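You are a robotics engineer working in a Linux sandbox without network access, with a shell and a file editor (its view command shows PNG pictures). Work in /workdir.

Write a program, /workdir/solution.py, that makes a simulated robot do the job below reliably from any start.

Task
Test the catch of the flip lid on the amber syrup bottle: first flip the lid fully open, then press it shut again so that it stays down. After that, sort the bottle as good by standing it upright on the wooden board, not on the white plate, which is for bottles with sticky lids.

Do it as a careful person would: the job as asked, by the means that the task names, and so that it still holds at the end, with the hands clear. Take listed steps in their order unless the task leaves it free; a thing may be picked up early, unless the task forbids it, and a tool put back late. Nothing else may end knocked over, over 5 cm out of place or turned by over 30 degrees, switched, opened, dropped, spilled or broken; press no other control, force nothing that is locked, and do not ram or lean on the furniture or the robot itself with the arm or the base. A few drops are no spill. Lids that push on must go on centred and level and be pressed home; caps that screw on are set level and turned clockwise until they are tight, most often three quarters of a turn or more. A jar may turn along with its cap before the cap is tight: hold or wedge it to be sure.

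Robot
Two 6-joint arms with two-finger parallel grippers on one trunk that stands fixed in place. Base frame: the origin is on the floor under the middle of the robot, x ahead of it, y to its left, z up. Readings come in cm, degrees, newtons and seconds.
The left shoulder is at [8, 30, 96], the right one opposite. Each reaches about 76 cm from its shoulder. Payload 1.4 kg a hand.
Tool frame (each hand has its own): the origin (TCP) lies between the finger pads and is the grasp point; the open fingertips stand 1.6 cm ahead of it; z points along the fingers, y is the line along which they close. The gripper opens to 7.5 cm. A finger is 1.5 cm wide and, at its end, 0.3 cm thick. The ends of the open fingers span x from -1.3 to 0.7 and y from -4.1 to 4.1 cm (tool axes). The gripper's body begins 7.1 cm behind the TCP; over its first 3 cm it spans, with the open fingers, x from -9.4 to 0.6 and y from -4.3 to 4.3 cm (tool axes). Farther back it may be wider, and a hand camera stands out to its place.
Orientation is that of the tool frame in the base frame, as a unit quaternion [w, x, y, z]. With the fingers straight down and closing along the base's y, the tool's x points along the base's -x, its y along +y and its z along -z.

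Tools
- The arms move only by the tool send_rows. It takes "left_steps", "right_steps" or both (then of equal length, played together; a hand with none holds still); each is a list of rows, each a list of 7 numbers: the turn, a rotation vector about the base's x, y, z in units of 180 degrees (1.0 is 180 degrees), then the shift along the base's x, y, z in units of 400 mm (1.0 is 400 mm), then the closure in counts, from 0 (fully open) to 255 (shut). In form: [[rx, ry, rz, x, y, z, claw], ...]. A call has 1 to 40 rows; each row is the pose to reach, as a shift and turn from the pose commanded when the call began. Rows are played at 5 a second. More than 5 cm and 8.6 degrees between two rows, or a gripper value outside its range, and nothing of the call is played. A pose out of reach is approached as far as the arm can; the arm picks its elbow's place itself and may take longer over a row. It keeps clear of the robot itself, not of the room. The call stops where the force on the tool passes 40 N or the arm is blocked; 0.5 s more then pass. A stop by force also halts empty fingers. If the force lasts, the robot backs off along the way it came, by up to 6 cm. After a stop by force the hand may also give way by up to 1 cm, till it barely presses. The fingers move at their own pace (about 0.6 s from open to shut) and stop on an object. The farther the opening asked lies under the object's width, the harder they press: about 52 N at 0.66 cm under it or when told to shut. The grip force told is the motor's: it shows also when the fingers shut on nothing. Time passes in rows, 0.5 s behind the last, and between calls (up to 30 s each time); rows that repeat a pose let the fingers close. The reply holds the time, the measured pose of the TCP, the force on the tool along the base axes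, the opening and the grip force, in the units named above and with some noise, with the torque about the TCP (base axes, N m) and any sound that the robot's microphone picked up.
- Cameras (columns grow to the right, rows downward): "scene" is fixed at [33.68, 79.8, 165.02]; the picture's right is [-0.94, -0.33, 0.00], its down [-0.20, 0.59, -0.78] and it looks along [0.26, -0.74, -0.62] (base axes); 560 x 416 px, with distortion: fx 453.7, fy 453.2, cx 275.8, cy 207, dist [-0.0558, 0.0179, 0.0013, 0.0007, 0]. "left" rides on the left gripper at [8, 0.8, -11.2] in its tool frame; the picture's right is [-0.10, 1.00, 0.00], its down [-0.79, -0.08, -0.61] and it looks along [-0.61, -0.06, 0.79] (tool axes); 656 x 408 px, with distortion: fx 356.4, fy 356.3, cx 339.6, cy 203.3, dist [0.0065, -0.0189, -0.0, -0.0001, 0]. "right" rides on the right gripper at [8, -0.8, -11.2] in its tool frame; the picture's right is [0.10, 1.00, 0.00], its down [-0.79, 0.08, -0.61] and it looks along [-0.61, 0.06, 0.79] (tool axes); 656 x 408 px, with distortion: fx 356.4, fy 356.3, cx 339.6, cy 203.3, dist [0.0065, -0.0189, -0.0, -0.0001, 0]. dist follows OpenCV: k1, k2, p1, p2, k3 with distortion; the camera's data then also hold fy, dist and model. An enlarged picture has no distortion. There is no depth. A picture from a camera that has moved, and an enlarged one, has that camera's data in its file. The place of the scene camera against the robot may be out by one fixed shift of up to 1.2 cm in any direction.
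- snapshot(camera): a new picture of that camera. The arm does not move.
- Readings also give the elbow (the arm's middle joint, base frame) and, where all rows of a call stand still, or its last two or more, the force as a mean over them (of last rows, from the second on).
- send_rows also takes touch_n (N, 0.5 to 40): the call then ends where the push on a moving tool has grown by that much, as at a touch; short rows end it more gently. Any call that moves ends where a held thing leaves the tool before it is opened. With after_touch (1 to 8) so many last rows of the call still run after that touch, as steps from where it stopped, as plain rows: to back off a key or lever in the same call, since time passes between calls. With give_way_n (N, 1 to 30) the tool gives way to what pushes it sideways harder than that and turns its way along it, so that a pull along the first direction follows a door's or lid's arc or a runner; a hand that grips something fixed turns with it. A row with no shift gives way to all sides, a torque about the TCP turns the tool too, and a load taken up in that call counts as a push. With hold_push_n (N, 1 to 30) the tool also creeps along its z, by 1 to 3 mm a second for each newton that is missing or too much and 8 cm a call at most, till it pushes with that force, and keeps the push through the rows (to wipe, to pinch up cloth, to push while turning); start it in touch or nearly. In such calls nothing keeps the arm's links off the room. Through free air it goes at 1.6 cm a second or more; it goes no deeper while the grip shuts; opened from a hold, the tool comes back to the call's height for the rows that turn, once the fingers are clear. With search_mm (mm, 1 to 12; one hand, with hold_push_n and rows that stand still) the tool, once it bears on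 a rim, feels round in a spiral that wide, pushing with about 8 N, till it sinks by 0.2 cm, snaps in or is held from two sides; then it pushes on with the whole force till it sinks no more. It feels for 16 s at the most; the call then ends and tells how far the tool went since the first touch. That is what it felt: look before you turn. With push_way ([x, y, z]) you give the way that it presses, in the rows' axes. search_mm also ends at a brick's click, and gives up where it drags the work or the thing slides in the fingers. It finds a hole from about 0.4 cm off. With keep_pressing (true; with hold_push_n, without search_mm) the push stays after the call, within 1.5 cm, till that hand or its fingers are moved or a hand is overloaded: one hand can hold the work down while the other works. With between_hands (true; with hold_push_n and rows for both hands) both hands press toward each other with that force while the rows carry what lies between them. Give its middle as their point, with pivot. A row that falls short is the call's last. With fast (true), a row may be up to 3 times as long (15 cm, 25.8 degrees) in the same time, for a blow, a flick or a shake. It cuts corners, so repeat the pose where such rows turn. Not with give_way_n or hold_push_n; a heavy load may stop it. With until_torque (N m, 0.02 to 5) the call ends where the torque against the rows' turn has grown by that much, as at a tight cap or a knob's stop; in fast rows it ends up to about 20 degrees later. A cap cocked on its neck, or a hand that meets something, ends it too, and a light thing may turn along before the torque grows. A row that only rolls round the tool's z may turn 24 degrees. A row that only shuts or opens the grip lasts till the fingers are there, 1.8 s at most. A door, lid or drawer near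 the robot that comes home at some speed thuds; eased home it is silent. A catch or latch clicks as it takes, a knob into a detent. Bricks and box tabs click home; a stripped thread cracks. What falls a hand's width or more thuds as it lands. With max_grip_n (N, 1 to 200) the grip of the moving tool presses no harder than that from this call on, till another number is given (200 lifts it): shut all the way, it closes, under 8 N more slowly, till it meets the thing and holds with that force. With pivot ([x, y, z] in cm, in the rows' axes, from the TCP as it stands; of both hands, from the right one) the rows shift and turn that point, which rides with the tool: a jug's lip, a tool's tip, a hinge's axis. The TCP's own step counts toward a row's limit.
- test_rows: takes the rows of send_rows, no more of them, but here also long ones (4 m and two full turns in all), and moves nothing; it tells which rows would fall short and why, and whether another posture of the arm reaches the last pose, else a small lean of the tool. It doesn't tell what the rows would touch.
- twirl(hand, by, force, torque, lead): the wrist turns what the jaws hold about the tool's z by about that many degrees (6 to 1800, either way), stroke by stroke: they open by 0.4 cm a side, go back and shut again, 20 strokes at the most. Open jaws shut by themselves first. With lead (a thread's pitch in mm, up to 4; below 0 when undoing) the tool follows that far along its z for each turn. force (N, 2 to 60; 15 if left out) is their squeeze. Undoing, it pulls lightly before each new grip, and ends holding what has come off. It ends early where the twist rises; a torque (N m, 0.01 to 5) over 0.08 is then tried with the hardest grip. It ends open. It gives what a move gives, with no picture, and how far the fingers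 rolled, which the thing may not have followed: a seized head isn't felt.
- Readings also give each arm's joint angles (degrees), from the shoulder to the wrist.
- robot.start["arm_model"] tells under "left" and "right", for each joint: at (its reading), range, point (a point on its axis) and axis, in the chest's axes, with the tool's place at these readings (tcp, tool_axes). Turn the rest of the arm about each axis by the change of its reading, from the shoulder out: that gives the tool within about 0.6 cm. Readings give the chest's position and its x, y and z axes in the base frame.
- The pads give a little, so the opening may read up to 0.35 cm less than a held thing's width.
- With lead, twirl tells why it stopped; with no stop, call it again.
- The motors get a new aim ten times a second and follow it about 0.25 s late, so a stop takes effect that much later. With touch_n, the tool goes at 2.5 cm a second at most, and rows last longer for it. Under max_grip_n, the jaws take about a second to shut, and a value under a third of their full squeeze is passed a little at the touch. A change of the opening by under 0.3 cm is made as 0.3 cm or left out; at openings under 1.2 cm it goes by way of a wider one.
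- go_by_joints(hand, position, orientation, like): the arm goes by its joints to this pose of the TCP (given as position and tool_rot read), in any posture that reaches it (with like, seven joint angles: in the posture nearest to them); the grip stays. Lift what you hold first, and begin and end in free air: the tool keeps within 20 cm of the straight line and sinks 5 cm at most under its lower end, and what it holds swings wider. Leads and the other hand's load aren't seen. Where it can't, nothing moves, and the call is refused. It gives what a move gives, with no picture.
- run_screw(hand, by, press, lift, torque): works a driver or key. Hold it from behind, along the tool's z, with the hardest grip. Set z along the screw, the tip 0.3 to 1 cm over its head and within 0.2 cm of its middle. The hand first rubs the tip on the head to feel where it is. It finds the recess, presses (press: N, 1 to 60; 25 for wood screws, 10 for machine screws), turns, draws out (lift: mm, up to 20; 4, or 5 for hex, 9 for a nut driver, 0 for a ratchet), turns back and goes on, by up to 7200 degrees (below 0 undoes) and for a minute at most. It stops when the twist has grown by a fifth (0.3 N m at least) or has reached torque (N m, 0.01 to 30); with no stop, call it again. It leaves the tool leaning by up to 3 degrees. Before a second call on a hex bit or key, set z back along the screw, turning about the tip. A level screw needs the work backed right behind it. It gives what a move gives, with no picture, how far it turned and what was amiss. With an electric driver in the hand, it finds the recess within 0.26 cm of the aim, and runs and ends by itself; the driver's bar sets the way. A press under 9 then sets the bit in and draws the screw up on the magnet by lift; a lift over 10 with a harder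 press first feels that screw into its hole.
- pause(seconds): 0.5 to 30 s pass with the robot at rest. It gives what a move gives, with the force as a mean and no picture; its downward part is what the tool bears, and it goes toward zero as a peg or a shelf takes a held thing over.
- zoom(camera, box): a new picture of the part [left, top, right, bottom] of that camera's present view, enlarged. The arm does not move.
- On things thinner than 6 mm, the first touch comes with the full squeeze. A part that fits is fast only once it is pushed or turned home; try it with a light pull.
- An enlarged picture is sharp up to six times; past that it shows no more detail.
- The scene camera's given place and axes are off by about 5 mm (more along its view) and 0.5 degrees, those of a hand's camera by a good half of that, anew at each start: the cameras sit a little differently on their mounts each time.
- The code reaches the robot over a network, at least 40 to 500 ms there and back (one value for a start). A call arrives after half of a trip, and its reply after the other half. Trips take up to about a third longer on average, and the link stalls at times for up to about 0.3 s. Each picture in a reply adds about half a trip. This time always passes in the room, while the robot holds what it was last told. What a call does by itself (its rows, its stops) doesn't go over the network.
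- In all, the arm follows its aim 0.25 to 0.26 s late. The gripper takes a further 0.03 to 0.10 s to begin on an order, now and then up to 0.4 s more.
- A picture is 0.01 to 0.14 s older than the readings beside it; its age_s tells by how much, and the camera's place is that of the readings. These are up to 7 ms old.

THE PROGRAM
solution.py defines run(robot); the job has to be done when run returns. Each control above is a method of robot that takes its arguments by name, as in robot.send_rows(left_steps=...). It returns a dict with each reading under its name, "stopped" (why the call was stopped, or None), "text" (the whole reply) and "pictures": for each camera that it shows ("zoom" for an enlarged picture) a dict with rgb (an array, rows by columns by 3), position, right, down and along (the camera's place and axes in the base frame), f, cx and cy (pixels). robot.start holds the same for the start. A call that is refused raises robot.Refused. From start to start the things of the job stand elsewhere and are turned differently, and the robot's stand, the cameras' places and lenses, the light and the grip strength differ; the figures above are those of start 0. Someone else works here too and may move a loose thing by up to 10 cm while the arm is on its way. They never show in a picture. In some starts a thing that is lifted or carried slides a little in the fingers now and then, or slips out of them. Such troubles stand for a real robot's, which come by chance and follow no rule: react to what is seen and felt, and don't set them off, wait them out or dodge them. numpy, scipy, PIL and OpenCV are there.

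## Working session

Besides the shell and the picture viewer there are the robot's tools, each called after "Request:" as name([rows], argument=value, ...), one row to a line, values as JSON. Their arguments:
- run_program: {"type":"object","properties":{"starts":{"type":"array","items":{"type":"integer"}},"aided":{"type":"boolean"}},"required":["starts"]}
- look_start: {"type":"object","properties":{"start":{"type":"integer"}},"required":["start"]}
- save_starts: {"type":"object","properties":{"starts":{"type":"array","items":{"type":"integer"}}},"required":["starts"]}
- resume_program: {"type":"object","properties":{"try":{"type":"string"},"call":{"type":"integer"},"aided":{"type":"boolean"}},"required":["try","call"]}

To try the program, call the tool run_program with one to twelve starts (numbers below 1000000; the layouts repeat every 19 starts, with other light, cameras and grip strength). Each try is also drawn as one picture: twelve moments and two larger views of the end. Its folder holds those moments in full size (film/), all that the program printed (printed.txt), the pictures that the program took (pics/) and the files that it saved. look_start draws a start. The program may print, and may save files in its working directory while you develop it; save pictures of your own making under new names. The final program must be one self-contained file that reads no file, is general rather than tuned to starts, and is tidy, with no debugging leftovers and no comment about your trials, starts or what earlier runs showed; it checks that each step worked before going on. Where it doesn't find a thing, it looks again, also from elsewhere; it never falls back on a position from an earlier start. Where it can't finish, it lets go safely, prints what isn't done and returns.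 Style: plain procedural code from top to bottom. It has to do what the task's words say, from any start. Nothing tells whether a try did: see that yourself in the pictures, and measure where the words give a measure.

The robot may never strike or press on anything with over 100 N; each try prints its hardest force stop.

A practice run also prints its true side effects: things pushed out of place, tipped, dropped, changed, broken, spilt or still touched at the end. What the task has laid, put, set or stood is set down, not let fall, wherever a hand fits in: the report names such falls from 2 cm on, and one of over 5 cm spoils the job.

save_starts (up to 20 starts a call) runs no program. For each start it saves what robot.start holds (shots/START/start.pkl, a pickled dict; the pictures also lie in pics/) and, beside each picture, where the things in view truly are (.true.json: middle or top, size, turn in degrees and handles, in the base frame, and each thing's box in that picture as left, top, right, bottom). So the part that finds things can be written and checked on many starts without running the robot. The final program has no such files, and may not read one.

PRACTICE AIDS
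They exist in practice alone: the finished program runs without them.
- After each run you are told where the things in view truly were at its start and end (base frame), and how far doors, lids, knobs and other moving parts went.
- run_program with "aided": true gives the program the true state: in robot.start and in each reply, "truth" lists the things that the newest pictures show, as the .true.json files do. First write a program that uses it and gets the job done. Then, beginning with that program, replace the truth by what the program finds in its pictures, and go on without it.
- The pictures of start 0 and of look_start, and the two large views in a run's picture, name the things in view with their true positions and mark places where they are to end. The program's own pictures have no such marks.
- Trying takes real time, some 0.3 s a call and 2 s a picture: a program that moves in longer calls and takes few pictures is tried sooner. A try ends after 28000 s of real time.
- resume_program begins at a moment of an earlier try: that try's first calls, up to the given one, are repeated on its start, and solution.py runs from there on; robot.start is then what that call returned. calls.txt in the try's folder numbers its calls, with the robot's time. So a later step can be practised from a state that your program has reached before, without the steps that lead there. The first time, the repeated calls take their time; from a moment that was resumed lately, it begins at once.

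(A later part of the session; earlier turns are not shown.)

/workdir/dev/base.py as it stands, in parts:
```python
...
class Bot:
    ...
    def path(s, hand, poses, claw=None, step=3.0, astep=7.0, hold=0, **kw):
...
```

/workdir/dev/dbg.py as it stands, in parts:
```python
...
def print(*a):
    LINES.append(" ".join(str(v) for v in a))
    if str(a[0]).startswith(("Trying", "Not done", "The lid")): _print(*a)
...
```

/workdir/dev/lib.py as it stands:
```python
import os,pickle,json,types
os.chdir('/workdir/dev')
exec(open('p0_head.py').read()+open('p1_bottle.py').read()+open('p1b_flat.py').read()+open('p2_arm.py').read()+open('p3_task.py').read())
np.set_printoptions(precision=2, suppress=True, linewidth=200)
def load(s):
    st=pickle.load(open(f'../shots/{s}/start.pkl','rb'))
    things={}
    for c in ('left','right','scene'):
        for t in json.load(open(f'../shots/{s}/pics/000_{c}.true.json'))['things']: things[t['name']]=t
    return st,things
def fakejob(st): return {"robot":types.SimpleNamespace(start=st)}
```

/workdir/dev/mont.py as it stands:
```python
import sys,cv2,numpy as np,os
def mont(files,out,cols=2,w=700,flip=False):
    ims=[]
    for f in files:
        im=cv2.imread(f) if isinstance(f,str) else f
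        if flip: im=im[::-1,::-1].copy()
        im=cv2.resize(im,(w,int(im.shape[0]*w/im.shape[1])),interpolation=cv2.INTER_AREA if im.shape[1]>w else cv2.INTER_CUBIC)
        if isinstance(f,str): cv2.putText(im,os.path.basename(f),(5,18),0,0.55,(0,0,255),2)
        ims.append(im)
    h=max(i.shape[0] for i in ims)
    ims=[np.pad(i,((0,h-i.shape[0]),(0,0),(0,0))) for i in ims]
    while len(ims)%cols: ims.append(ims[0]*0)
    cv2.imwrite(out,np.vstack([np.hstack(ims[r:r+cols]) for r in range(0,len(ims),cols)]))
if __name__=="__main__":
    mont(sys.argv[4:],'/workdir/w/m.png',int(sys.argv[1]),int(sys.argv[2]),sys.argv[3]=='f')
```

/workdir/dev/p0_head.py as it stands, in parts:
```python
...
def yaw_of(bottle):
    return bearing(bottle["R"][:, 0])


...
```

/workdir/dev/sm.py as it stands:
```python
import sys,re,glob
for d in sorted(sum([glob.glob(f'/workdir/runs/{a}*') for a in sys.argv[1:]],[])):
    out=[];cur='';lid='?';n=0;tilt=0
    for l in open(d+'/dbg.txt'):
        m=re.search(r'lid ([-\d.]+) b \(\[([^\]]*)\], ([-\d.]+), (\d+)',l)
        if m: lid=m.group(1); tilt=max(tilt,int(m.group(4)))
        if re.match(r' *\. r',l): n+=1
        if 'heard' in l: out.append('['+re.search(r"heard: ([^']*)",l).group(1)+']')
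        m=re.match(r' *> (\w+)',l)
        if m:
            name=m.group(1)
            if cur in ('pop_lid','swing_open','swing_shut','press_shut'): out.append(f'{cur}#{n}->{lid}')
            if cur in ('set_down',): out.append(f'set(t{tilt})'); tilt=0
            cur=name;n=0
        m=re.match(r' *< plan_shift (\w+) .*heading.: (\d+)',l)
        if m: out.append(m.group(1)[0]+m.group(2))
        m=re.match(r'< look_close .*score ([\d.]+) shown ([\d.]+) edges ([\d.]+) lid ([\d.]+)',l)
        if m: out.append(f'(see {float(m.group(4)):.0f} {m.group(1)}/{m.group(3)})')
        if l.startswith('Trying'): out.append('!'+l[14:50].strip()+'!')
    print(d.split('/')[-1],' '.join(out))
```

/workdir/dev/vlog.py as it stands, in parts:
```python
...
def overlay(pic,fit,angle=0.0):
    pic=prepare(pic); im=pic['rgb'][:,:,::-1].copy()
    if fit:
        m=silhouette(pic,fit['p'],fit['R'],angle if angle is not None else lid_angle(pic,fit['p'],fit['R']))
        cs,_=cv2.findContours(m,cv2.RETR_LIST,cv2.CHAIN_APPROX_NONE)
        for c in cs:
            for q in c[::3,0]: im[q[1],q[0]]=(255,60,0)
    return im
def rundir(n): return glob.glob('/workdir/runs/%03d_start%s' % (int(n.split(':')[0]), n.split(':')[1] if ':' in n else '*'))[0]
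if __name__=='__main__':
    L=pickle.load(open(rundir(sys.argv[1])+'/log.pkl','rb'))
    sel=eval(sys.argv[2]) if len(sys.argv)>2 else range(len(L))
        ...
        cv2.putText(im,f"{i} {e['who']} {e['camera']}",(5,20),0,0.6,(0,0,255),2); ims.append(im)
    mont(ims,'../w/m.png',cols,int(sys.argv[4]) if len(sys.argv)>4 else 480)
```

```bash
cd /workdir/dev; python3 sm.py 014 | cut -c1-900; sed -n 4,24p ../runs/014_start14/dbg.txt | cut -c1-150; sed -n 7,22p ../runs/014_start34/dbg.txt | cut -c1-150
```

```text
014_start1 l180 set(t7) r180 set(t6) r90 set(t2) (see 0 0.90/0.58) (see 0 0.89/0.53) pop_lid#16->98.7 (see 90 0.89/0.48) swing_open#11->150.0 (see 146 0.92/0.56) swing_shut#5->12.6 [click] press_shut#13->-0.0 (see 0 0.87/0.48) set(t8)
014_start14 r270 !the bottle is not where it was! r270 !the bottle is not where it was! r270 !the bottle is not where it was! r270 !the bottle is not where it was! r270 !the bottle is not where it was! r270 !the bottle is not where it was! r270 !the bottle is not where it was! r270 !the bottle is not where it was! r270 !the bottle is not where it was! r270 !the bottle is not where it was! r270 !the bottle is not where it was! r270 !the bottle is not where it was! r270 !the bottle is not where it was! r270 !the bottle is not where it was! r270 !the bottle is not where it was! r270 !the bottle is not where it was!
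014_start21 l0 set(t2) (see 0 0.84/0.56) (see 0 0.86/0.54) pop_lid#16->100.6 (see 150 0.80/0.49) swing_open#10->150.0 (see 144 0.89/0.52) swing_shut#4->5.5 [click] press_shut#14->-0.0 (see 0 0.78/0.49) set(t2)
014_start23 r180 set(t2) r90 set(t2) (see 0 0.85/0.60) (see 0 0.86/0.54) pop_lid#11->39.5 (see 40 0.82/0.49) swing_open#9->150.0 (see 148 0.91/0.54) swing_shut#4->5.2 [click] press_shut#9->-0.0 (see 0 0.84/0.49) set(t4)
014_start24 r90 set(t1) (see 0 0.87/0.60) (see 0 0.88/0.56) pop_lid#16->106.5 (see 0 0.88/0.51) pop_lid#11->106.6 (see 0 0.87/0.51) pop_lid#10->106.7 (see 0 0.87/0.51) pop_lid#9->106.8 (see 0 0.88/0.52) pop_lid#9->106.8 (see 0 0.87/0.51) pop_lid#11->106.9 (see 0 0.87/0.51) pop_lid#9->107.0 (see 0 0.87/0.51) pop_lid#12->107.1 (see 0 0.87/0.51) pop_lid#12->107.2 (see 0 0.87/0.51) pop_lid#10->107.2 (see 0 0.87/0.51) !the lid would not open! (see 150 0.86/0.56) (see 0 0.86/0.51) pop_lid#10->107.4 (see 0 0.88/0.50) pop_lid#10->107.5 (see 0 0.87/0.50) pop_lid#10->107.5 (see 150 0.87/0.50) swing_open#11->150.0 (see 148 0.92/0.53) swing_shut#4->5.4 [click] press_shut#12->-0.0 (see 2 0.86/0.53) set(t3)
014_start29 l0 set(t4) (see 0 0.81/0.57) (see 0 0.84/0.53) pop_lid#14->66.8 (see 70 0.86/0.51) swing_open#10->94.0 (see 88 0.91/0.52) swing_open#12->93.5 (see 88 0.91/0.56) swing_open#10->92.4 (see 88 0.91/0.57) swing_open#9->92.3 (see 88 0.91/0.58) swing_open#10->92.3 (see 88 0.91/0.56) swing_open#10->92.3 (see 88 0.90/0.56) swing_open#13->92.2 (see 90 0.92/0.55) swing_open#9->92.2 (see 90 0.92/0.57) swing_open#10->92.1 (see 86 0.91/0.55) !the lid would not open! (see 84 0.83/0.56) (see 86 0.82/0.48) swing_open#9->150.0 (see 150 0.92/0.53) swing_shut#4->5.3 [click] press_shut#11->-0.0 (see 0 0.85/0.48) set(t3)
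014_start31 l0 !the bottle stands elsewhere now! r90 set(t2) (see 0 0.80/0.58) (see 0 0.78/0.56) pop_lid#10->-0.0 (see 150 0.79/0.56) swing_open#10->-0.0 (see 0 0.83/0.58) pop_lid#17->92.7 (see 70 0.80/0.57) swing_open#10->94.0 (see 86 0.84/0.59) swing_open#11->93.4 (see 84 0.86/0.58) swing_open#9->92.4 (see 86 0.85/0.58) swing_open#11->93.0 (see 86 0.85/0.57) swing_open#9->91.7 (see 86 0.84/0.65) swing_open#9->93.0 (see 84 0.86/0.59) swing_open#11->93.1 (see 86 0.85/0.58) !the lid would not open! (see 72 0.80/0.61) (see 70 0.79/0.52) swing_open#9->99.4 (see 94 0.86/0.53) swing_open#11->100.1 (see 96 0.86/0.55) swing_open#11->150.0 (see 146 0.89/0.55) swing_shut#4->5.5 [click] press_shut#15->-0.0 (see 0 0.77/0.53) set(t5)
014_start32 r0 set(t2) l0 set(t3) (see 0 0.86/0.64) (see 0 0.86/0.58) pop_lid#14->92.1 (see 82 0.88/0.52) swing_open#9->150.0 (see 148 0.92/0.55) swing_shut#4->5.5 [click] press_shut#12->-0.0 (see 0 0.85/0.52) set(t4)
014_start34 l270 !the bottle is not where it was! l270 !the bottle is not where it was! l270 !the bottle is not where it was! l270 !the bottle is not where it was! l270 !the bottle is not where it was! l270 !the bottle is not where it was! l270 !the bottle is not where it was! l270 !the bottle is not where it was! l270 !the bottle is not where it was! l270 !the bottle is not where it was! l270 !the bottle is not where it was! l270 !the bottle is not where it was! l270 !the bottle is not where it was! l270 !the bottle is not where it was! l270 !the bottle is not where it was! l270 !the bottle is not where it was!
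014_start35 l0 set(t3) (see 0 0.84/0.62) (see 0 0.84/0.58) pop_lid#12->72.9 (see 68 0.81/0.53) swing_open#10->150.0 (see 148 0.92/0.54) swing_shut#4->5.2 [click] press_shut#10->-0.0 (see 0 0.78/0.54) set(t3)
014_start36 l180 set(t2) r180 set(t2) l76 !stopped in row 7 (left hand): the he! set(t1) l76 !stopped in row 11 (left hand): the h! set(t1) l76 set(t1) (see 0 0.83/0.62) (see 0 0.87/0.59) pop_lid#12->60.3 (see 68 0.85/0.55) swing_open#10->150.0 (see 144 0.90/0.51) swing_shut#4->25.9 [click] press_shut#12->-0.0 (see 0 0.84/0.54) set(t2)
014_start37 l0 set(t3) (see 0 0.85/0.60) (see 0 0.84/0.55) pop_lid#13->94.1 (see 144 0.85/0.49) swing_open#9->150.0 (see 148 0.91/0.54) swing_shut#4->14.5 [click] press_shut#11->-0.0 (see 0 0.83/0.50) set(t2)
 . l [ 28.15  29.89 109.59] lag [-0.15  0.11  0.41] F [0.3, -1.7, -2.8] g 7.51 lid -0.0 b ([45.4, -20.5, 97.3], 79.0, 0) 
 . r [ 28.16 -30.02 109.84] lag [-0.16  0.02  0.16] F [-1.9, 3.0, -4.9] g 7.51 lid -0.0 b ([45.4, -20.5, 97.3], 79.0, 0) 
 picture 0 scene
< survey [ 45.65 -21.43  89.  ] yaw 78 up [0. 0.]  board [58.5 15. ] 52 0.94 plate [ 49. -43.] 0 0.75 edge 33.5
> plan_shift t=6.0
< plan_shift right {'heading': 270, 'pitch': 6, 'height': 15.8, 'short': 0.0, 'width': 3.7} [46.  -7.5 89. ] yaw 160 up [0. 0.]  
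> take t=6.0
 . r [ 31.01 -18.13 102.39] lag [-0.03 -0.15 -0.39] F [0.3, -3.7, -1.3] g 7.51 lid -0.0 b ([45.4, -20.5, 97.3], 79.0, 0) 
 > look t=10.4
  picture 1 right
 < look [ 46.55 -20.43  88.73] yaw 79 up [0. 0.] score 0.87 shown 1.00 edges 0.64 lid 0.00 lean [ 2.8  -4.23  0.  ]
 . r [ 39.19 -18.72 105.16] lag [-0.01 -0.34 -0.33] F [-1.5, 1.4, 3.3] g 7.51 lid -0.0 b ([45.4, -20.5, 97.3], 79.0, 0) 
 . r [ 39.19 -19.1  104.82] lag [-0.02 -0.23 -0.25] F [-1.1, 1.1, 2.3] g 7.51 lid -0.0 b ([45.4, -20.5, 97.3], 79.0, 0) 
 > look_close t=13.5
  picture 2 right
Trying again: the bottle is not where it was
> back_off t=13.5
 . r [ 35.22 -18.6  112.62] lag [ 0.03 -0.02  0.12] F [-1.8, 1.4, -3.0] g 7.51 lid -0.0 b ([45.4, -20.5, 97.3], 79.0, 0) 
 . r [ 28.19 -30.03 110.19] lag [-0.19  0.03 -0.19] F [0.0, 2.1, 0.5] g 7.51 lid -0.0 b ([45.4, -20.5, 97.3], 79.0, 0) 
> survey t=17.5
 picture 3 scene
 picture 1 left
 picture 2 right
< survey [52.36 -7.67 89.  ] yaw 84 up [0. 0.]  board [51.  17.5] 120 0.93 plate [ 50.  -33.5] 0 0.96 edge 27.5
> plan_shift t=5.9
< plan_shift left {'heading': 270, 'pitch': 6, 'height': 15.8, 'short': 0.0, 'width': 3.7} [ 46. -10.  89.] yaw -2 up [0. 0.]  
> take t=5.9
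 . l [ 37.39  -6.21 102.26] lag [ 0.05  0.16 -0.26] F [1.0, -0.7, 2.4] g 7.49 lid -0.0 b ([51.9, -8.2, 97.3], 84.0, 0) 
 > look t=14.6
  picture 3 left
 < look [51.87 -8.94 89.79] yaw 82 up [0. 0.] score 0.89 shown 1.00 edges 0.68 lid 0.00 lean [ 4.74 -0.21  0.  ]
 . l [ 44.26  -8.16 106.56] lag [ 0.18  0.29 -0.67] F [-0.8, 0.1, 2.9] g 7.49 lid -0.0 b ([51.9, -8.2, 97.3], 84.0, 0) 
 . l [ 44.38  -7.86 105.79] lag [ 0.21  0.22 -0.43] F [-1.2, 0.4, 0.5] g 7.49 lid -0.0 b ([51.9, -8.2, 97.3], 84.0, 0) 
 > look_close t=18.1
  picture 4 left
Trying again: the bottle is not where it was
> back_off t=18.1
```

```bash
cd /workdir/dev; grep -B8 -A12 "held thing left" ../runs/014_start36/dbg.txt | grep -v "^Trying" | cut -c1-150 | head -70
```

```text
 < look_held [-0.09 -0.88 -0.51] yaw 3 up [ 0.3 -1.8] score 0.70 shown 0.43 edges 0.54 
 . l [ 46.45 -14.29 105.88] lag [ 0.23 -0.13 -0.29] F [-4.0, 3.5, -0.2] g 3.58 lid 0.0 b ([45.4, -13.6, 97.3], -117.0, 1) 
 > look_held t=104.0
  picture 19 left
 < look_held [-0.4  -0.51 -0.35] yaw 1 up [-1.7 -0.2] score 0.69 shown 0.41 edges 0.32 
< take [ 46.49 -14.33  90.19] yaw -121 up [ 0. -0.] score 0.78 shown 0.46 edges 0.53 lid 0.00 
> lift t=104.0
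 . l [ 46.64 -14.51 107.43] lag [ 0.26 -0.14  4.76] F [3.9, -4.0, -2.3] g 3.58 lid 0.0 b ([45.4, -13.8, 98.6], -117.0, 1) 
 . l [ 47.06 -14.78 111.75] lag [0. 0. 0.] F [0.1, 1.2, -2.3] g 1.39 lid -0.0 b ([45.9, -14.3, 97.3], -117.0, 1) ['stopped in row 7 (left hand): the h
> back_off t=110.0
 > set_down t=110.0
  . l [ 47.04 -14.84 110.6 ] lag [ 0.13  0.06 -1.2 ] F [-0.1, 1.0, 2.0] g 0.0 lid -0.0 b ([45.9, -14.2, 97.3], -117.0, 1) 
 . l [ 47.03 -14.82 110.5 ] lag [ 0.2  -0.11 -0.3 ] F [-3.7, 3.1, -1.4] g 0.0 lid -0.0 b ([45.9, -14.2, 97.3], -117.0, 1) 
 . l [ 46.96 -14.88 110.55] lag [ 0.27 -0.05 -0.35] F [0.2, 0.6, -0.1] g 0.79 lid -0.0 b ([45.8, -14.1, 97.3], -117.0, 0) 
 . l [ 46.97 -14.88 110.55] lag [ 0.26 -0.05 -0.35] F [0.1, 0.1, -0.4] g 7.49 lid -0.0 b ([45.8, -14.1, 97.3], -117.0, 0) 
 . l [ 42.44 -10.2  110.27] lag [-0.22  0.2   0.38] F [4.1, -4.2, 0.9] g 7.49 lid -0.0 b ([45.8, -14.1, 97.3], -117.0, 0) 
 . l [ 36.72  -4.09 112.83] lag [ 0.24 -0.19 -0.23] F [-4.8, 4.8, -6.7] g 7.49 lid -0.0 b ([45.8, -14.1, 97.3], -117.0, 0) 
 . l [ 28.34  30.16 109.79] lag [-0.34 -0.16  0.21] F [-1.9, -0.5, -3.6] g 7.49 lid -0.0 b ([45.8, -14.1, 97.3], -117.0, 0) 
> survey t=125.7
 picture 20 scene
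 picture 21 left
--
  picture 24 left
 < look_held [-0.18 -0.93 -0.47] yaw 2 up [ 0.2 -2.4] score 0.72 shown 0.44 edges 0.54 
 . l [ 46.92 -14.76 105.83] lag [ 0.17 -0.14 -0.26] F [-1.7, 1.4, 1.0] g 3.58 lid 0.0 b ([45.8, -14.1, 97.3], -117.0, 1) 
 > look_held t=141.5
  picture 25 left
 < look_held [-0.34 -0.61 -0.27] yaw -1 up [-1.3 -2. ] score 0.71 shown 0.43 edges 0.33 
< take [ 46.89 -14.74  90.16] yaw -121 up [ 0. -0.] score 0.79 shown 0.46 edges 0.53 lid 0.00 
> lift t=141.5
 . l [ 47.35 -15.2  112.79] lag [0. 0. 0.] F [-0.3, 0.5, -1.5] g 0.43 lid -0.0 b ([45.5, -14.0, 97.3], -116.0, 0) ['stopped in row 11 (left hand): the
> back_off t=145.1
 > set_down t=145.1
  . l [ 47.5  -15.43 111.61] lag [ 0.01  0.12 -1.18] F [0.5, -0.3, 2.7] g 0.0 lid -0.0 b ([45.5, -14.0, 97.3], -116.0, 0) 
 . l [ 47.67 -15.47 111.37] lag [ 0.04 -0.12 -0.14] F [0.1, -0.4, 0.6] g 0.0 lid -0.0 b ([45.5, -14.0, 97.3], -116.0, 0) 
 . l [ 47.64 -15.5  111.37] lag [ 0.07 -0.09 -0.14] F [-2.3, 3.3, -0.9] g 0.79 lid -0.0 b ([45.5, -14.0, 97.3], -116.0, 0) 
 . l [ 47.65 -15.5  111.37] lag [ 0.06 -0.09 -0.14] F [-2.5, 3.1, -0.9] g 7.46 lid -0.0 b ([45.5, -14.0, 97.3], -116.0, 0) 
 . l [ 43.15 -10.87 111.09] lag [-0.17  0.24  0.4 ] F [3.2, -3.9, 1.3] g 7.46 lid -0.0 b ([45.5, -14.0, 97.3], -116.0, 0) 
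 . l [ 37.24  -4.12 112.67] lag [-0.17 -0.15 -0.05] F [-6.0, 4.7, -7.2] g 7.46 lid -0.0 b ([45.5, -14.0, 97.3], -116.0, 0) 
 . l [ 28.23  30.3  110.07] lag [-0.23 -0.3  -0.07] F [1.2, -0.9, 2.1] g 7.46 lid -0.0 b ([45.5, -14.0, 97.3], -116.0, 0) 
> survey t=160.2
 picture 26 scene
 picture 27 left
```

```bash
cd /workdir/dev; cat > vl2.py <<'EOF'
import sys
sys.path.insert(0,'/workdir/dev')
from vlog import *
ims=[]
for spec in sys.argv[3:]:
    run,sel=spec.split('/')
    L=pickle.load(open(rundir(run)+'/log.pkl','rb'))
    for i in eval('['+sel+']'):
        e=L[i]; pic=e['pic']; fit=e['fit']
        im=overlay(pic,fit,e['lid'])
        if fit: print(run,i,e['who'],{k:round(float(fit[k]),2) for k in ('score','shown','edges')},fit['p'],round(yaw_of(fit)))
        k=int(np.argmax([-pic['down'][2],pic['right'][2],pic['down'][2],-pic['right'][2]]))
        im=np.ascontiguousarray(np.rot90(im,k))
        if k%2: im=im[130:560]
        im=np.ascontiguousarray(im)
        cv2.putText(im,f"{run} {i} {e['who']} {e['camera']}",(5,20),0,0.6,(0,0,255),2); ims.append(im)
mont(ims,'../w/m.png',int(sys.argv[1]),int(sys.argv[2]))
EOF
python3 vl2.py 3 500 14:14/2 14:34/4 14:36/17,19 14:23/3,4
```

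```text
14:14 2 look_close {'score': 0.7, 'shown': 0.43, 'edges': 0.34} [ 46.61 -21.05  88.37] 80
14:34 4 look_close {'score': 0.82, 'shown': 0.49, 'edges': 0.31} [52.54 -8.58 90.75] 81
14:36 17 look_close {'score': 0.78, 'shown': 0.46, 'edges': 0.53} [ 46.02 -13.95  89.88] -121
14:36 19 look_held {'score': 0.69, 'shown': 0.41, 'edges': 0.32} [ 46.07 -14.08  89.74] -120
14:23 3 look_held {'score': 0.75, 'shown': 0.72, 'edges': 0.46} [ 43.75 -14.3   89.16] -175
14:23 4 look_held {'score': 0.86, 'shown': 0.52, 'edges': 0.35} [ 43.69 -14.38  89.27] -176
```

View /workdir/w/m.png

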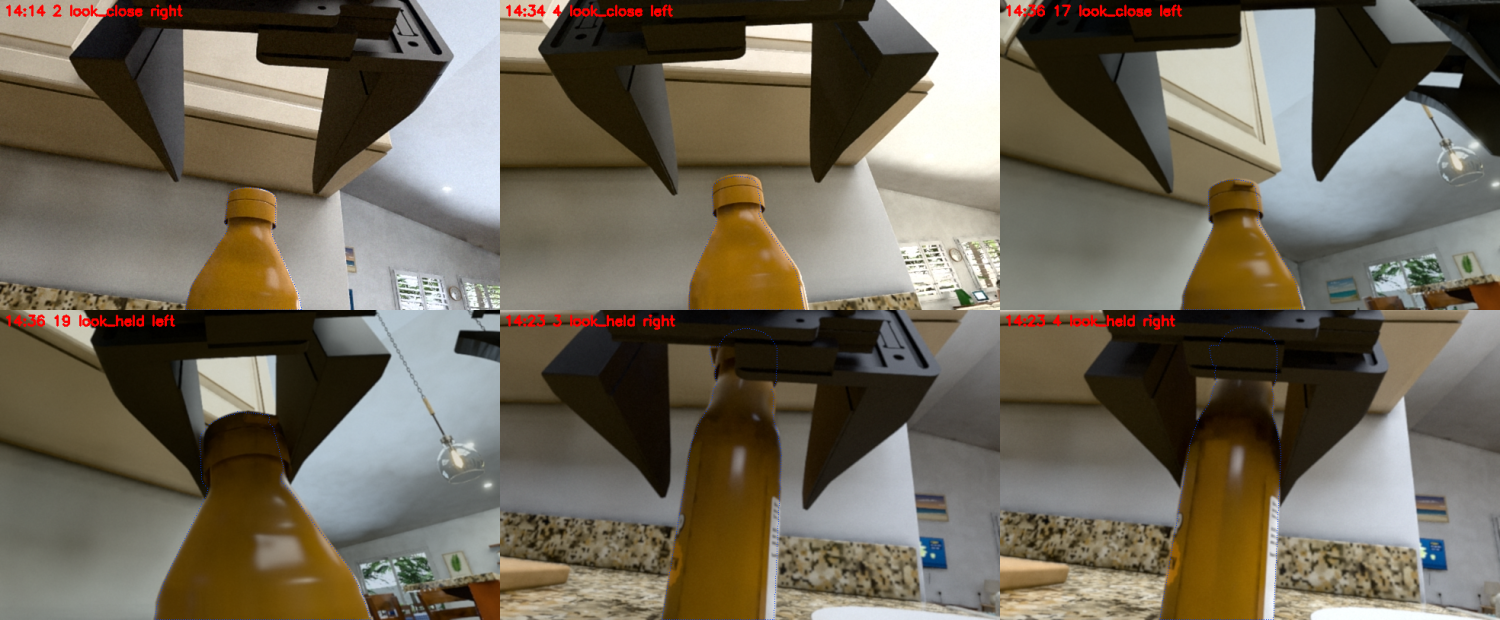

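```bash
cd /workdir/dev; grep -n -A62 "> pop_lid" ../runs/014_start31/dbg.txt | grep -v "\. l " | cut -c1-150 | head -64; grep -n "picture" ../runs/014_start24/dbg.txt | sed -n 12,18p
```

```text
102:> pop_lid t=73.7
103- . r [ 39.93  -7.62 105.73] lag [0.02 0.14 0.24] F [-0.2, -0.8, 0.1] g 0.0 lid -0.0 b ([46.2, -6.5, 97.3], -83.0, 1) 
104- . r [ 41.32  -6.87 105.18] lag [0.22 0.28 0.14] F [-7.9, -4.3, 0.4] g 0.0 lid -0.0 b ([46.2, -6.4, 97.3], -82.0, 1) 
105- . r [ 41.37  -6.83 105.2 ] lag [0.32 0.25 0.1 ] F [-6.6, -4.2, 1.3] g 0.0 lid -0.0 b ([46.3, -6.3, 97.4], -82.0, 1) 
106- . r [ 41.46  -6.81 105.18] lag [0.35 0.21 0.08] F [-8.0, -4.2, 0.7] g 0.0 lid -0.0 b ([46.3, -6.3, 97.4], -82.0, 1) 
107- . r [ 42.21  -6.73 105.27] lag [ 1.32 -0.43  0.08] F [-10.1, -4.3, 0.2] g 0.0 lid -0.0 b ([46.8, -5.8, 97.4], -81.0, 1) 
109- . r [ 43.12  -6.83 108.45] lag [ 0.31 -0.37  1.32] F [-0.6, -0.4, -2.7] g 0.0 lid -0.0 b ([46.9, -5.8, 97.3], -82.0, 0) 
111- . r [ 39.96  -8.22 109.58] lag [ 0.11 -0.13  0.47] F [0.3, 1.1, -2.0] g 0.0 lid -0.0 b ([46.9, -5.8, 97.3], -83.0, 0) 
112-. r [ 39.85  -8.28 109.63] lag [ 0.22 -0.07  0.42] F [0.1, 1.3, -1.2] g 7.49 lid -0.0 b ([46.8, -5.8, 97.3], -83.0, 0) 
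113-. r [ 40.    -7.75 106.26] lag [ 0.11 -0.02 -0.35] F [0.2, -2.0, 4.1] g 7.49 lid -0.0 b ([46.8, -5.8, 97.3], -83.0, 0) 
114-. r [ 39.95  -7.98 105.75] lag [ 0.02 -0.02 -0.21] F [-2.4, -0.4, -0.2] g 7.49 lid -0.0 b ([46.8, -5.8, 97.3], -83.0, 0) 
115-> look_close t=87.3
116- picture 17 right
117-< look_close [46.86 -5.52 89.28] yaw -85 up [ 0. -0.] score 0.79 shown 0.77 edges 0.56 lid 150.00 lean [ 0.1   0.42 -0.  ]
118-> swing_open t=87.3
119- . r [ 39.89  -7.87 105.65] lag [ 0.08 -0.13 -0.11] F [0.2, 0.5, 1.0] g 0.0 lid -0.0 b ([46.8, -5.8, 97.3], -83.0, 0) 
120- . r [ 42.38  -6.82 106.74] lag [0.1 0.1 0.6] F [0.3, -1.4, -3.0] g 0.0 lid -0.0 b ([46.8, -5.8, 97.3], -83.0, 0) 
121- . r [ 42.35  -6.7  107.4 ] lag [0.08 0.03 0.63] F [0.9, -0.5, -3.2] g 0.0 lid -0.0 b ([46.8, -5.8, 97.3], -83.0, 0) 
122- . r [ 42.4   -6.7  107.53] lag [ 0.01 -0.01  0.66] F [0.8, -0.9, -2.4] g 0.0 lid -0.0 b ([46.8, -5.8, 97.3], -83.0, 0) 
123- . r [ 50.07  -6.07 108.66] lag [0.31 0.07 0.03] F [-7.5, -0.8, -1.7] g 0.0 lid -0.0 b ([46.9, -5.8, 97.3], -83.0, 0) 
124- . r [ 50.07  -6.04 107.71] lag [ 0.04 -0.13 -1.08] F [0.7, -0.2, 3.1] g 0.0 lid -0.0 b ([46.8, -5.8, 97.3], -83.0, 0) 
125- . r [ 46.75 -12.42 111.21] lag [-0.29 -0.25 -0.05] F [2.6, 1.4, 1.2] g 0.0 lid -0.0 b ([46.8, -5.8, 97.3], -83.0, 0) 
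126-. r [ 46.62 -12.45 111.08] lag [-0.16 -0.22  0.08] F [3.1, 1.3, 0.7] g 7.45 lid -0.0 b ([46.8, -5.8, 97.3], -83.0, 0) 
127-. r [ 44.23 -12.61 108.35] lag [-0.1  -0.15 -0.48] F [0.3, 0.8, 2.4] g 7.45 lid -0.0 b ([46.8, -5.8, 97.3], -83.0, 0) 
128-. r [ 44.01 -12.8  107.51] lag [-0.02 -0.11 -0.49] F [0.3, 0.8, 2.6] g 7.45 lid -0.0 b ([46.8, -5.8, 97.3], -83.0, 0) 
129-> look_close t=105.0
130- picture 18 right
131-< look_close [46.47 -5.84 89.1 ] yaw -81 up [-0.  0.] score 0.83 shown 0.81 edges 0.58 lid 0.00 lean [1.05 0.44 0.  ]
132:> pop_lid t=105.0
133- . r [ 44.03 -12.83 107.29] lag [-0.04 -0.08 -0.27] F [-0.2, 1.0, 0.8] g 0.0 lid -0.0 b ([46.8, -5.8, 97.3], -83.0, 0) 
134- . r [ 42.24  -7.03 104.55] lag [-0.15  0.06  0.14] F [5.5, 0.1, -1.7] g 0.0 lid -0.0 b ([46.8, -5.8, 97.3], -83.0, 0) 
135- . r [ 42.08  -6.83 104.71] lag [-0.07 -0.    0.3 ] F [1.5, -0.7, -2.0] g 0.0 lid -0.0 b ([46.8, -5.8, 97.3], -83.0, 0) 
136- . r [ 42.16  -6.86 105.06] lag [-0.09  0.    0.14] F [3.4, -1.0, -2.2] g 0.0 lid -0.0 b ([46.8, -5.8, 97.3], -83.0, 0) 
137- . r [ 42.54  -6.94 105.04] lag [ 1.25 -0.37  0.29] F [-9.1, -4.1, 0.2] g 0.0 lid -0.0 b ([47.0, -5.7, 97.3], -82.0, 0) 
139- . r [ 43.18  -6.88 106.2 ] lag [ 0.56 -0.44  3.4 ] F [0.2, -0.6, -4.7] g 0.0 lid 0.1 b ([47.1, -5.6, 97.3], -82.0, 0) 
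141- . r [ 43.25  -6.96 106.2 ] lag [ 0.49 -0.36  3.4 ] F [-2.5, -0.5, -3.3] g 0.0 lid 0.1 b ([47.1, -5.6, 97.3], -83.0, 0) 
143- . r [ 43.29  -7.   106.22] lag [ 0.45 -0.32  3.38] F [-3.1, -0.7, -5.1] g 0.0 lid 0.1 b ([47.1, -5.6, 97.3], -83.0, 1) 
145- . r [ 43.27  -6.97 106.21] lag [ 0.47 -0.35  3.39] F [-2.9, -1.5, -3.2] g 0.0 lid 0.1 b ([47.1, -5.6, 97.3], -83.0, 0) 
147- . r [ 43.34  -7.01 106.24] lag [ 0.4  -0.31  3.36] F [-0.9, -0.2, -7.2] g 0.0 lid 0.1 b ([47.2, -5.7, 97.3], -83.0, 1) 
149- . r [ 43.27  -7.04 106.25] lag [ 0.47 -0.28  3.35] F [-2.9, -0.4, -6.3] g 0.0 lid 0.1 b ([47.1, -5.7, 97.3], -83.0, 1) 
151- . r [ 43.25  -7.03 106.23] lag [ 0.49 -0.29  3.37] F [-5.9, -1.6, -2.0] g 0.0 lid 0.1 b ([47.1, -5.7, 97.3], -84.0, 0) 
153- . r [ 43.59  -7.25 110.06] lag [ 0.15 -0.07 -0.46] F [1.3, 0.1, -0.1] g 0.0 lid 92.7 b ([47.0, -5.7, 97.3], -84.0, 0) 
155- . r [ 40.49  -8.65 109.33] lag [-0.06 -0.04  0.66] F [0.1, 1.6, -4.0] g 0.0 lid 92.7 b ([47.0, -5.7, 97.3], -84.0, 0) 
156-. r [ 40.45  -8.69 109.51] lag [-0.02 -0.    0.48] F [0.2, 1.0, -2.2] g 7.5 lid 92.7 b ([47.0, -5.7, 97.3], -84.0, 0) 
157-. r [ 40.55  -8.21 106.23] lag [-0.11  0.1  -0.38] F [0.6, -0.2, 2.8] g 7.5 lid 92.7 b ([47.0, -5.7, 97.3], -84.0, 0) 
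158-. r [ 40.48  -8.11 105.76] lag [-0.07  0.07 -0.41] F [1.1, -0.7, -1.2] g 7.5 lid 92.7 b ([47.0, -5.7, 97.3], -84.0, 0) 
159-> look_close t=142.2
160- picture 19 right
161-< look_close [46.93 -5.3  89.25] yaw -85 up [-0. -0.] score 0.80 shown 0.78 edges 0.57 lid 70.00 lean [ 0.07  0.76 -0.  ]
162-> swing_open t=142.2
163- . r [ 40.44  -8.08 105.66] lag [-0.03  0.04 -0.31] F [0.1, -0.8, 0.1] g 0.0 lid 92.7 b ([47.0, -5.7, 97.3], -84.0, 0) 
164- . r [ 42.28  -6.6  106.61] lag [0.02 0.11 0.71] F [0.7, -1.7, -5.3] g 0.0 lid 92.7 b ([47.0, -5.7, 97.3], -84.0, 0) 
165- . r [ 42.38  -6.51 107.42] lag [0.02 0.05 0.67] F [-0.2, -1.3, -4.6] g 0.0 lid 92.7 b ([47.0, -5.7, 97.3], -84.0, 0) 
166- . r [ 42.39  -6.52 107.53] lag [0.03 0.01 0.68] F [0.2, -0.2, -1.5] g 0.0 lid 92.7 b ([47.0, -5.7, 97.3], -84.0, 0) 
167- . r [ 48.58  -5.07 109.76] lag [ 1.8  -0.68 -1.05] F [-12.6, -6.2, 3.5] g 0.0 lid 92.7 b ([47.8, -5.0, 97.4], -80.0, 3) 
168- . r [ 48.63  -5.03 109.66] lag [ 1.48 -0.89 -3.02] F [-10.2, -4.4, 4.6] g 0.0 lid 92.7 b ([47.9, -4.9, 97.4], -80.0, 3) 
169- . r [ 46.76 -12.22 111.19] lag [-0.26 -0.23 -0.02] F [5.2, 1.5, 1.6] g 0.0 lid 94.0 b ([47.6, -5.3, 97.4], -83.0, 2) 
170-. r [ 46.77 -12.18 111.17] lag [-0.27 -0.27 -0.  ] F [0.6, -0.6, 0.7] g 7.5 lid 94.0 b ([47.6, -5.4, 97.4], -83.0, 2) 
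171-. r [ 44.21 -12.31 108.38] lag [-0.04 -0.24 -0.49] F [2.5, 0.7, 1.9] g 7.5 lid 94.0 b ([47.6, -5.4, 97.4], -83.0, 2) 
172-. r [ 44.19 -12.59 107.43] lag [-0.06 -0.19 -0.45] F [-0.3, 0.7, 1.6] g 7.5 lid 94.0 b ([47.6, -5.4, 97.4], -83.0, 2) 
173-> look_close t=160.7
174- picture 20 right
175-< look_close [47.15 -5.74 88.95] yaw -82 up [ 0. -0.] score 0.84 shown 0.83 edges 0.59 lid 86.00 lean [-1.15  0.42 -0.01]
176-> swing_open t=160.7
74: picture 11 right
79: picture 12 right
108: picture 13 right
126: picture 14 right
142: picture 15 right
157: picture 16 right
172: picture 17 right
```

```bash
cd /workdir/dev; sed -n 80,101p ../runs/014_start31/dbg.txt | cut -c1-150; python3 vl2.py 4 400 14:31/16,17,18,19,20 14:24/12,13 14:29/13; grep -A8 "> swing_open" ../runs/014_start29/dbg.txt | head -9 | cut -c1-150
```

```text
  picture 12 left
 < look_close [46.38 -7.92 90.77] yaw -89 up [ 0. -0.] score 0.79 shown 0.91 edges 0.53 lid 0.00 lean [-5.72 -4.4   0.08]
 . l [46.15 -6.32 99.85] lag [ 0.06 -0.16 -0.39] F [-8.1, 4.5, -1.6] g 7.5 lid -0.0 b ([46.3, -6.5, 97.3], -82.0, 0) 
 > look_held t=63.2
  picture 13 left
 < look_held [ 1.21  0.05 -0.66] yaw -1 up [ 0.4 -0. ] score 0.81 shown 0.78 edges 0.43 
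 . l [46.28 -6.31 99.82] lag [-0.07 -0.17 -0.36] F [-0.2, 1.2, 1.0] g 4.61 lid -0.0 b ([46.1, -6.5, 97.3], -82.0, 1) 
 > look_held t=65.1
  picture 14 left
 < look_held [ 1.   -0.34 -0.1 ] yaw -6 up [-4.7 -0.2] score 0.83 shown 0.68 edges 0.30 
< take [46.38 -7.92 90.77] yaw -89 up [ 0. -0.] score 0.79 shown 0.91 edges 0.53 lid 0.00 
. l [46.34 -6.32 99.59] lag [-0.99  0.96 -4.13] F [1.8, 0.4, 6.8] g 4.61 lid -0.0 b ([46.2, -6.5, 97.3], -83.0, 1) 
. r [ 35.89 -11.18 107.54] lag [-0.17  0.17 -0.27] F [-1.8, -2.2, 1.9] g 7.49 lid -0.0 b ([46.2, -6.5, 97.3], -83.0, 1) 
. r [ 35.64 -11.03 107.28] lag [-0.05  0.15 -0.23] F [0.4, -1.8, 1.8] g 7.49 lid -0.0 b ([46.2, -6.5, 97.3], -83.0, 1) 
> look_close t=71.5
 picture 15 right
< look_close [46.03 -5.93 89.3 ] yaw -86 up [-0.  0.] score 0.80 shown 0.84 edges 0.58 lid 0.00 lean [0.24 1.03 0.  ]
. r [ 39.71  -7.91 105.31] lag [0.07 0.3  0.27] F [-4.9, -1.7, 1.1] g 7.49 lid -0.0 b ([46.2, -6.5, 97.3], -83.0, 1) 
. r [ 39.89  -7.77 105.76] lag [0.06 0.29 0.21] F [-1.8, -1.2, -0.6] g 7.49 lid -0.0 b ([46.2, -6.5, 97.3], -83.0, 1) 
> look_close t=73.7
 picture 16 right
< look_close [45.88 -6.07 89.3 ] yaw -84 up [-0. -0.] score 0.78 shown 0.75 edges 0.56 lid 0.00 lean [ 0.22  1.44 -0.  ]
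14:31 16 look_close {'score': 0.78, 'shown': 0.75, 'edges': 0.56} [46.   -6.06 89.34] -84
14:31 17 look_close {'score': 0.79, 'shown': 0.77, 'edges': 0.56} [46.57 -5.48 89.17] -85
14:31 18 look_close {'score': 0.83, 'shown': 0.81, 'edges': 0.58} [46.48 -6.15 88.99] -81
14:31 19 look_close {'score': 0.8, 'shown': 0.78, 'edges': 0.57} [47.02 -5.02 89.34] -85
14:31 20 look_close {'score': 0.84, 'shown': 0.83, 'edges': 0.59} [47.04 -5.35 89.08] -82
14:24 12 look_close {'score': 0.88, 'shown': 0.78, 'edges': 0.56} [46.06 -5.84 90.17] -82
14:24 13 look_close {'score': 0.88, 'shown': 0.8, 'edges': 0.51} [46.39 -5.66 90.15] -81
14:29 13 look_close {'score': 0.81, 'shown': 0.85, 'edges': 0.57} [46.37 -1.94 90.89] -81
> swing_open t=88.0
 . r [ 39.27  -4.67 106.8 ] lag [-0.09 -0.03 -0.24] F [0.7, -0.1, 1.4] g 0.0 lid 66.8 b ([46.0, -2.8, 97.3], -77.0, 0) 
 . r [ 41.02  -3.91 107.73] lag [-0.04  0.13  0.72] F [-1.1, -0.4, -3.0] g 0.0 lid 66.8 b ([46.0, -2.8, 97.3], -77.0, 0) 
 . r [ 41.19  -3.87 108.59] lag [-0.14  0.08  0.67] F [0.9, 0.1, -2.6] g 0.0 lid 66.8 b ([46.0, -2.8, 97.3], -77.0, 0) 
 . r [ 41.11  -3.89 108.71] lag [-0.12  0.05  0.66] F [2.6, 1.0, -1.9] g 0.0 lid 66.8 b ([46.0, -2.8, 97.3], -77.0, 0) 
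 . r [ 47.28  -2.02 110.85] lag [ 1.6  -0.5  -0.98] F [-10.3, -5.0, 3.1] g 0.0 lid 94.0 b ([46.6, -2.1, 97.4], -73.0, 2) 
 . r [ 47.32  -1.96 110.79] lag [ 1.36 -0.71 -3.02] F [-8.5, -4.2, 3.6] g 0.0 lid 93.9 b ([46.7, -2.1, 97.4], -73.0, 3) 
 . r [ 45.76  -9.31 112.15] lag [-0.28 -0.16  0.18] F [4.2, 1.3, 1.4] g 0.0 lid 94.0 b ([46.5, -2.2, 97.3], -75.0, 1) 
. r [ 45.65  -9.32 112.03] lag [-0.17 -0.15  0.3 ] F [2.1, 0.8, 1.1] g 7.47 lid 94.0 b ([46.5, -2.2, 97.3], -75.0, 1) 
```

View /workdir/w/m.png

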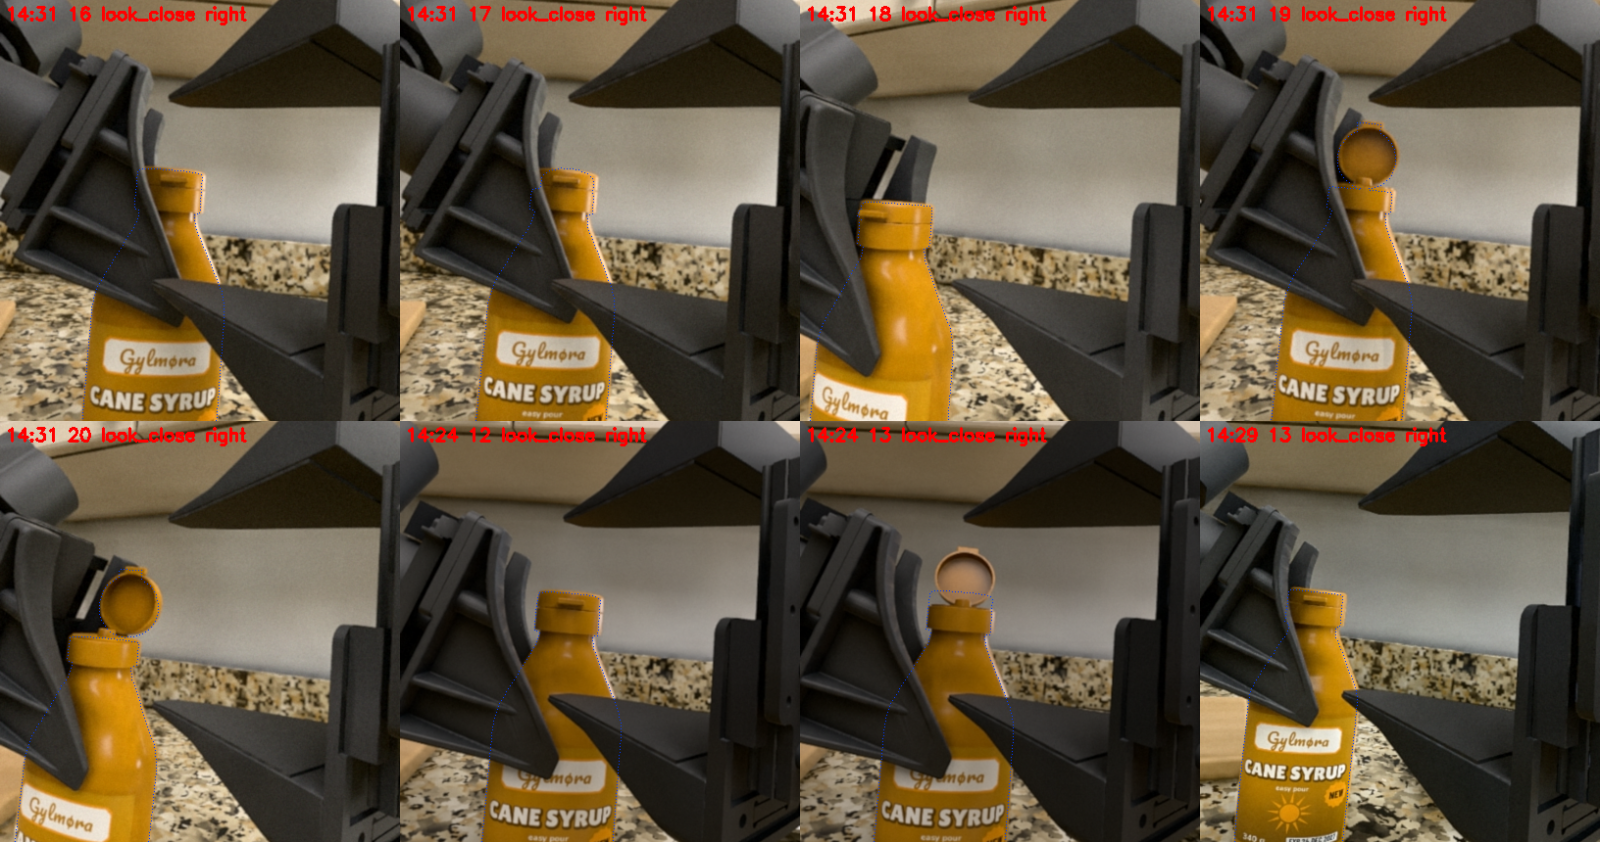

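```bash
cd /workdir/dev; cat > st1.py <<'EOF'
import sys,re,glob,numpy as np
np.set_printoptions(precision=1,suppress=True,linewidth=200)
for d in sorted(sum([glob.glob(f'/workdir/runs/{a}*') for a in sys.argv[1:]],[])):
    L=open(d+'/dbg.txt').read().split('\n')
    for i,l in enumerate(L):
        if l.startswith('< take') and any(x.startswith('< look_close') for x in L[i:i+12]):
            j=max(k for k in range(i) if L[k].startswith('> take'))
            out=[]
            for x in L[j:i]:
                m=re.search(r'< (look\w*) \[([^\]]*)\] yaw (-?\d+)(?: up \[([^\]]*)\])?.*?(?:lean \[([^\]]*)\])?$',x.rstrip())
                if not m: continue
                p=np.array(m.group(2).split(),float)
                if m.group(5):
                    y=np.radians(float(m.group(3))); w=np.array(m.group(5).split(),float)
                    out.append(f"{m.group(1)[4:]} z {p[2]:.1f} pitch {-np.sin(y)*w[0]+np.cos(y)*w[1]:5.1f} roll {np.cos(y)*w[0]+np.sin(y)*w[1]:5.1f}")
                else: out.append(f"held {p} {np.array(m.group(4).split(),float)}")
            print(d[-11:],' | '.join(out))
EOF
python3 st1.py 013 014
```

```text
/013_start0  z 89.2 pitch  -5.3 roll   2.4 | _close z 88.2 pitch  -3.7 roll   2.5
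/013_start1  z 89.2 pitch   1.6 roll   0.7 | _close z 90.1 pitch   1.1 roll   1.9
013_start11  z 90.2 pitch   2.6 roll   1.7 | _close z 90.2 pitch   2.3 roll   1.8
/013_start3  z 89.5 pitch  -1.2 roll   1.3 | _close z 89.5 pitch   0.0 roll   2.3
/013_start6  z 88.9 pitch  -0.1 roll  -1.5 | _close z 89.7 pitch   0.5 roll  -0.9
/013_start7  z 90.0 pitch  -0.2 roll  -0.5 | _close z 90.3 pitch   0.9 roll   0.6
/013_start9  z 89.2 pitch  -5.2 roll  -2.8 | _close z 88.7 pitch  -2.3 roll  -2.8
/014_start1  z 89.5 pitch   1.2 roll  -0.1 | _close z 90.1 pitch   1.1 roll   1.8 | held [ 1.8 -0.3 -0.2] [ 3.3 -0.3] | held [ 1.9 -0.1  0.2] [2.8 0.5]
014_start21  z 89.0 pitch   1.1 roll   1.8 | _close z 88.7 pitch   0.9 roll   1.0 | held [ 1.7  0.5 -0.2] [3.6 0.5] | held [ 1.9 -0.1  0.5] [1.6 0.2]
014_start23  z 89.1 pitch  -2.2 roll   2.3 | _close z 89.1 pitch  -1.1 roll   3.2 | held [ 1.8 -0.  -0.1] [3.5 0.4] | held [ 1.3  0.  -0. ] [0.7 0.3]
014_start24  z 89.5 pitch  -2.9 roll  -2.3 | _close z 89.4 pitch  -2.2 roll  -1.8 | held [ 1.9  0.  -0.3] [4.3 0.1] | held [ 2.3 -0.2  0.3] [-0.3  2. ]
014_start24  z 89.0 pitch  -2.2 roll  -2.6 | _close z 88.8 pitch   0.7 roll  -1.6 | held [1.6 0.  0.2] [-1.4  0.5] | held [ 2.1 -0.2  0.6] [-0.2  1.5]
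014_start29  z 90.2 pitch   0.4 roll  -3.6 | _close z 91.2 pitch  -4.2 roll  -2.9 | held [ 1.9  0.6 -0.4] [7.3 0.6] | held [ 1.1 -0.2 -0.2] [-1.3 -2.1]
014_start29  z 90.3 pitch   0.5 roll  -3.5 | _close z 89.7 pitch  -0.4 roll  -3.9 | held [1.4 0.2 0.2] [-1.7 -0.2] | held [ 1.6 -0.   0.3] [-0.2  0.8]
014_start31  z 89.0 pitch  -1.7 roll   1.6 | _close z 90.2 pitch  -3.2 roll   4.0 | _close z 90.8 pitch  -5.8 roll   4.3 | held [ 1.2  0.1 -0.7] [ 0.4 -0. ] | held [ 1.  -0.3 -0.1] [-4.7 -0.2]
014_start31  z 89.2 pitch  -2.1 roll   1.5 | _close z 89.8 pitch  -4.1 roll   3.7 | held [ 1.8 -0.2 -0.3] [ 7.3 -0. ] | held [ 1.3 -0.4 -0.1] [ 1.7 -0.9]
014_start32  z 89.3 pitch  -1.5 roll  -0.2 | _close z 89.5 pitch  -0.1 roll   1.3 | held [ 1.9 -0.2  0.2] [4.  0.6] | held [1.3 0.1 0.2] [0.3 0.8]
014_start35  z 89.4 pitch  -1.4 roll  -2.4 | _close z 89.4 pitch  -0.8 roll  -2.5 | held [ 1.3  0.3 -0. ] [ 0.8 -0.4] | held [ 2.2 -0.1  0.5] [-0.4  1.1]
014_start36  z 89.7 pitch  -1.4 roll  -2.4 | _close z 89.8 pitch  -0.4 roll  -2.2 | held [ 1.7  0.1 -0.4] [4.4 0.2] | held [ 1.3  0.  -0. ] [0.4 0.1]
014_start37  z 89.8 pitch   0.3 roll   0.3 | _close z 90.0 pitch   0.4 roll   0.5 | held [ 2.4 -0.1 -0. ] [5.3 2.3] | held [1.7 0.1 0. ] [0.3 0.6]
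```

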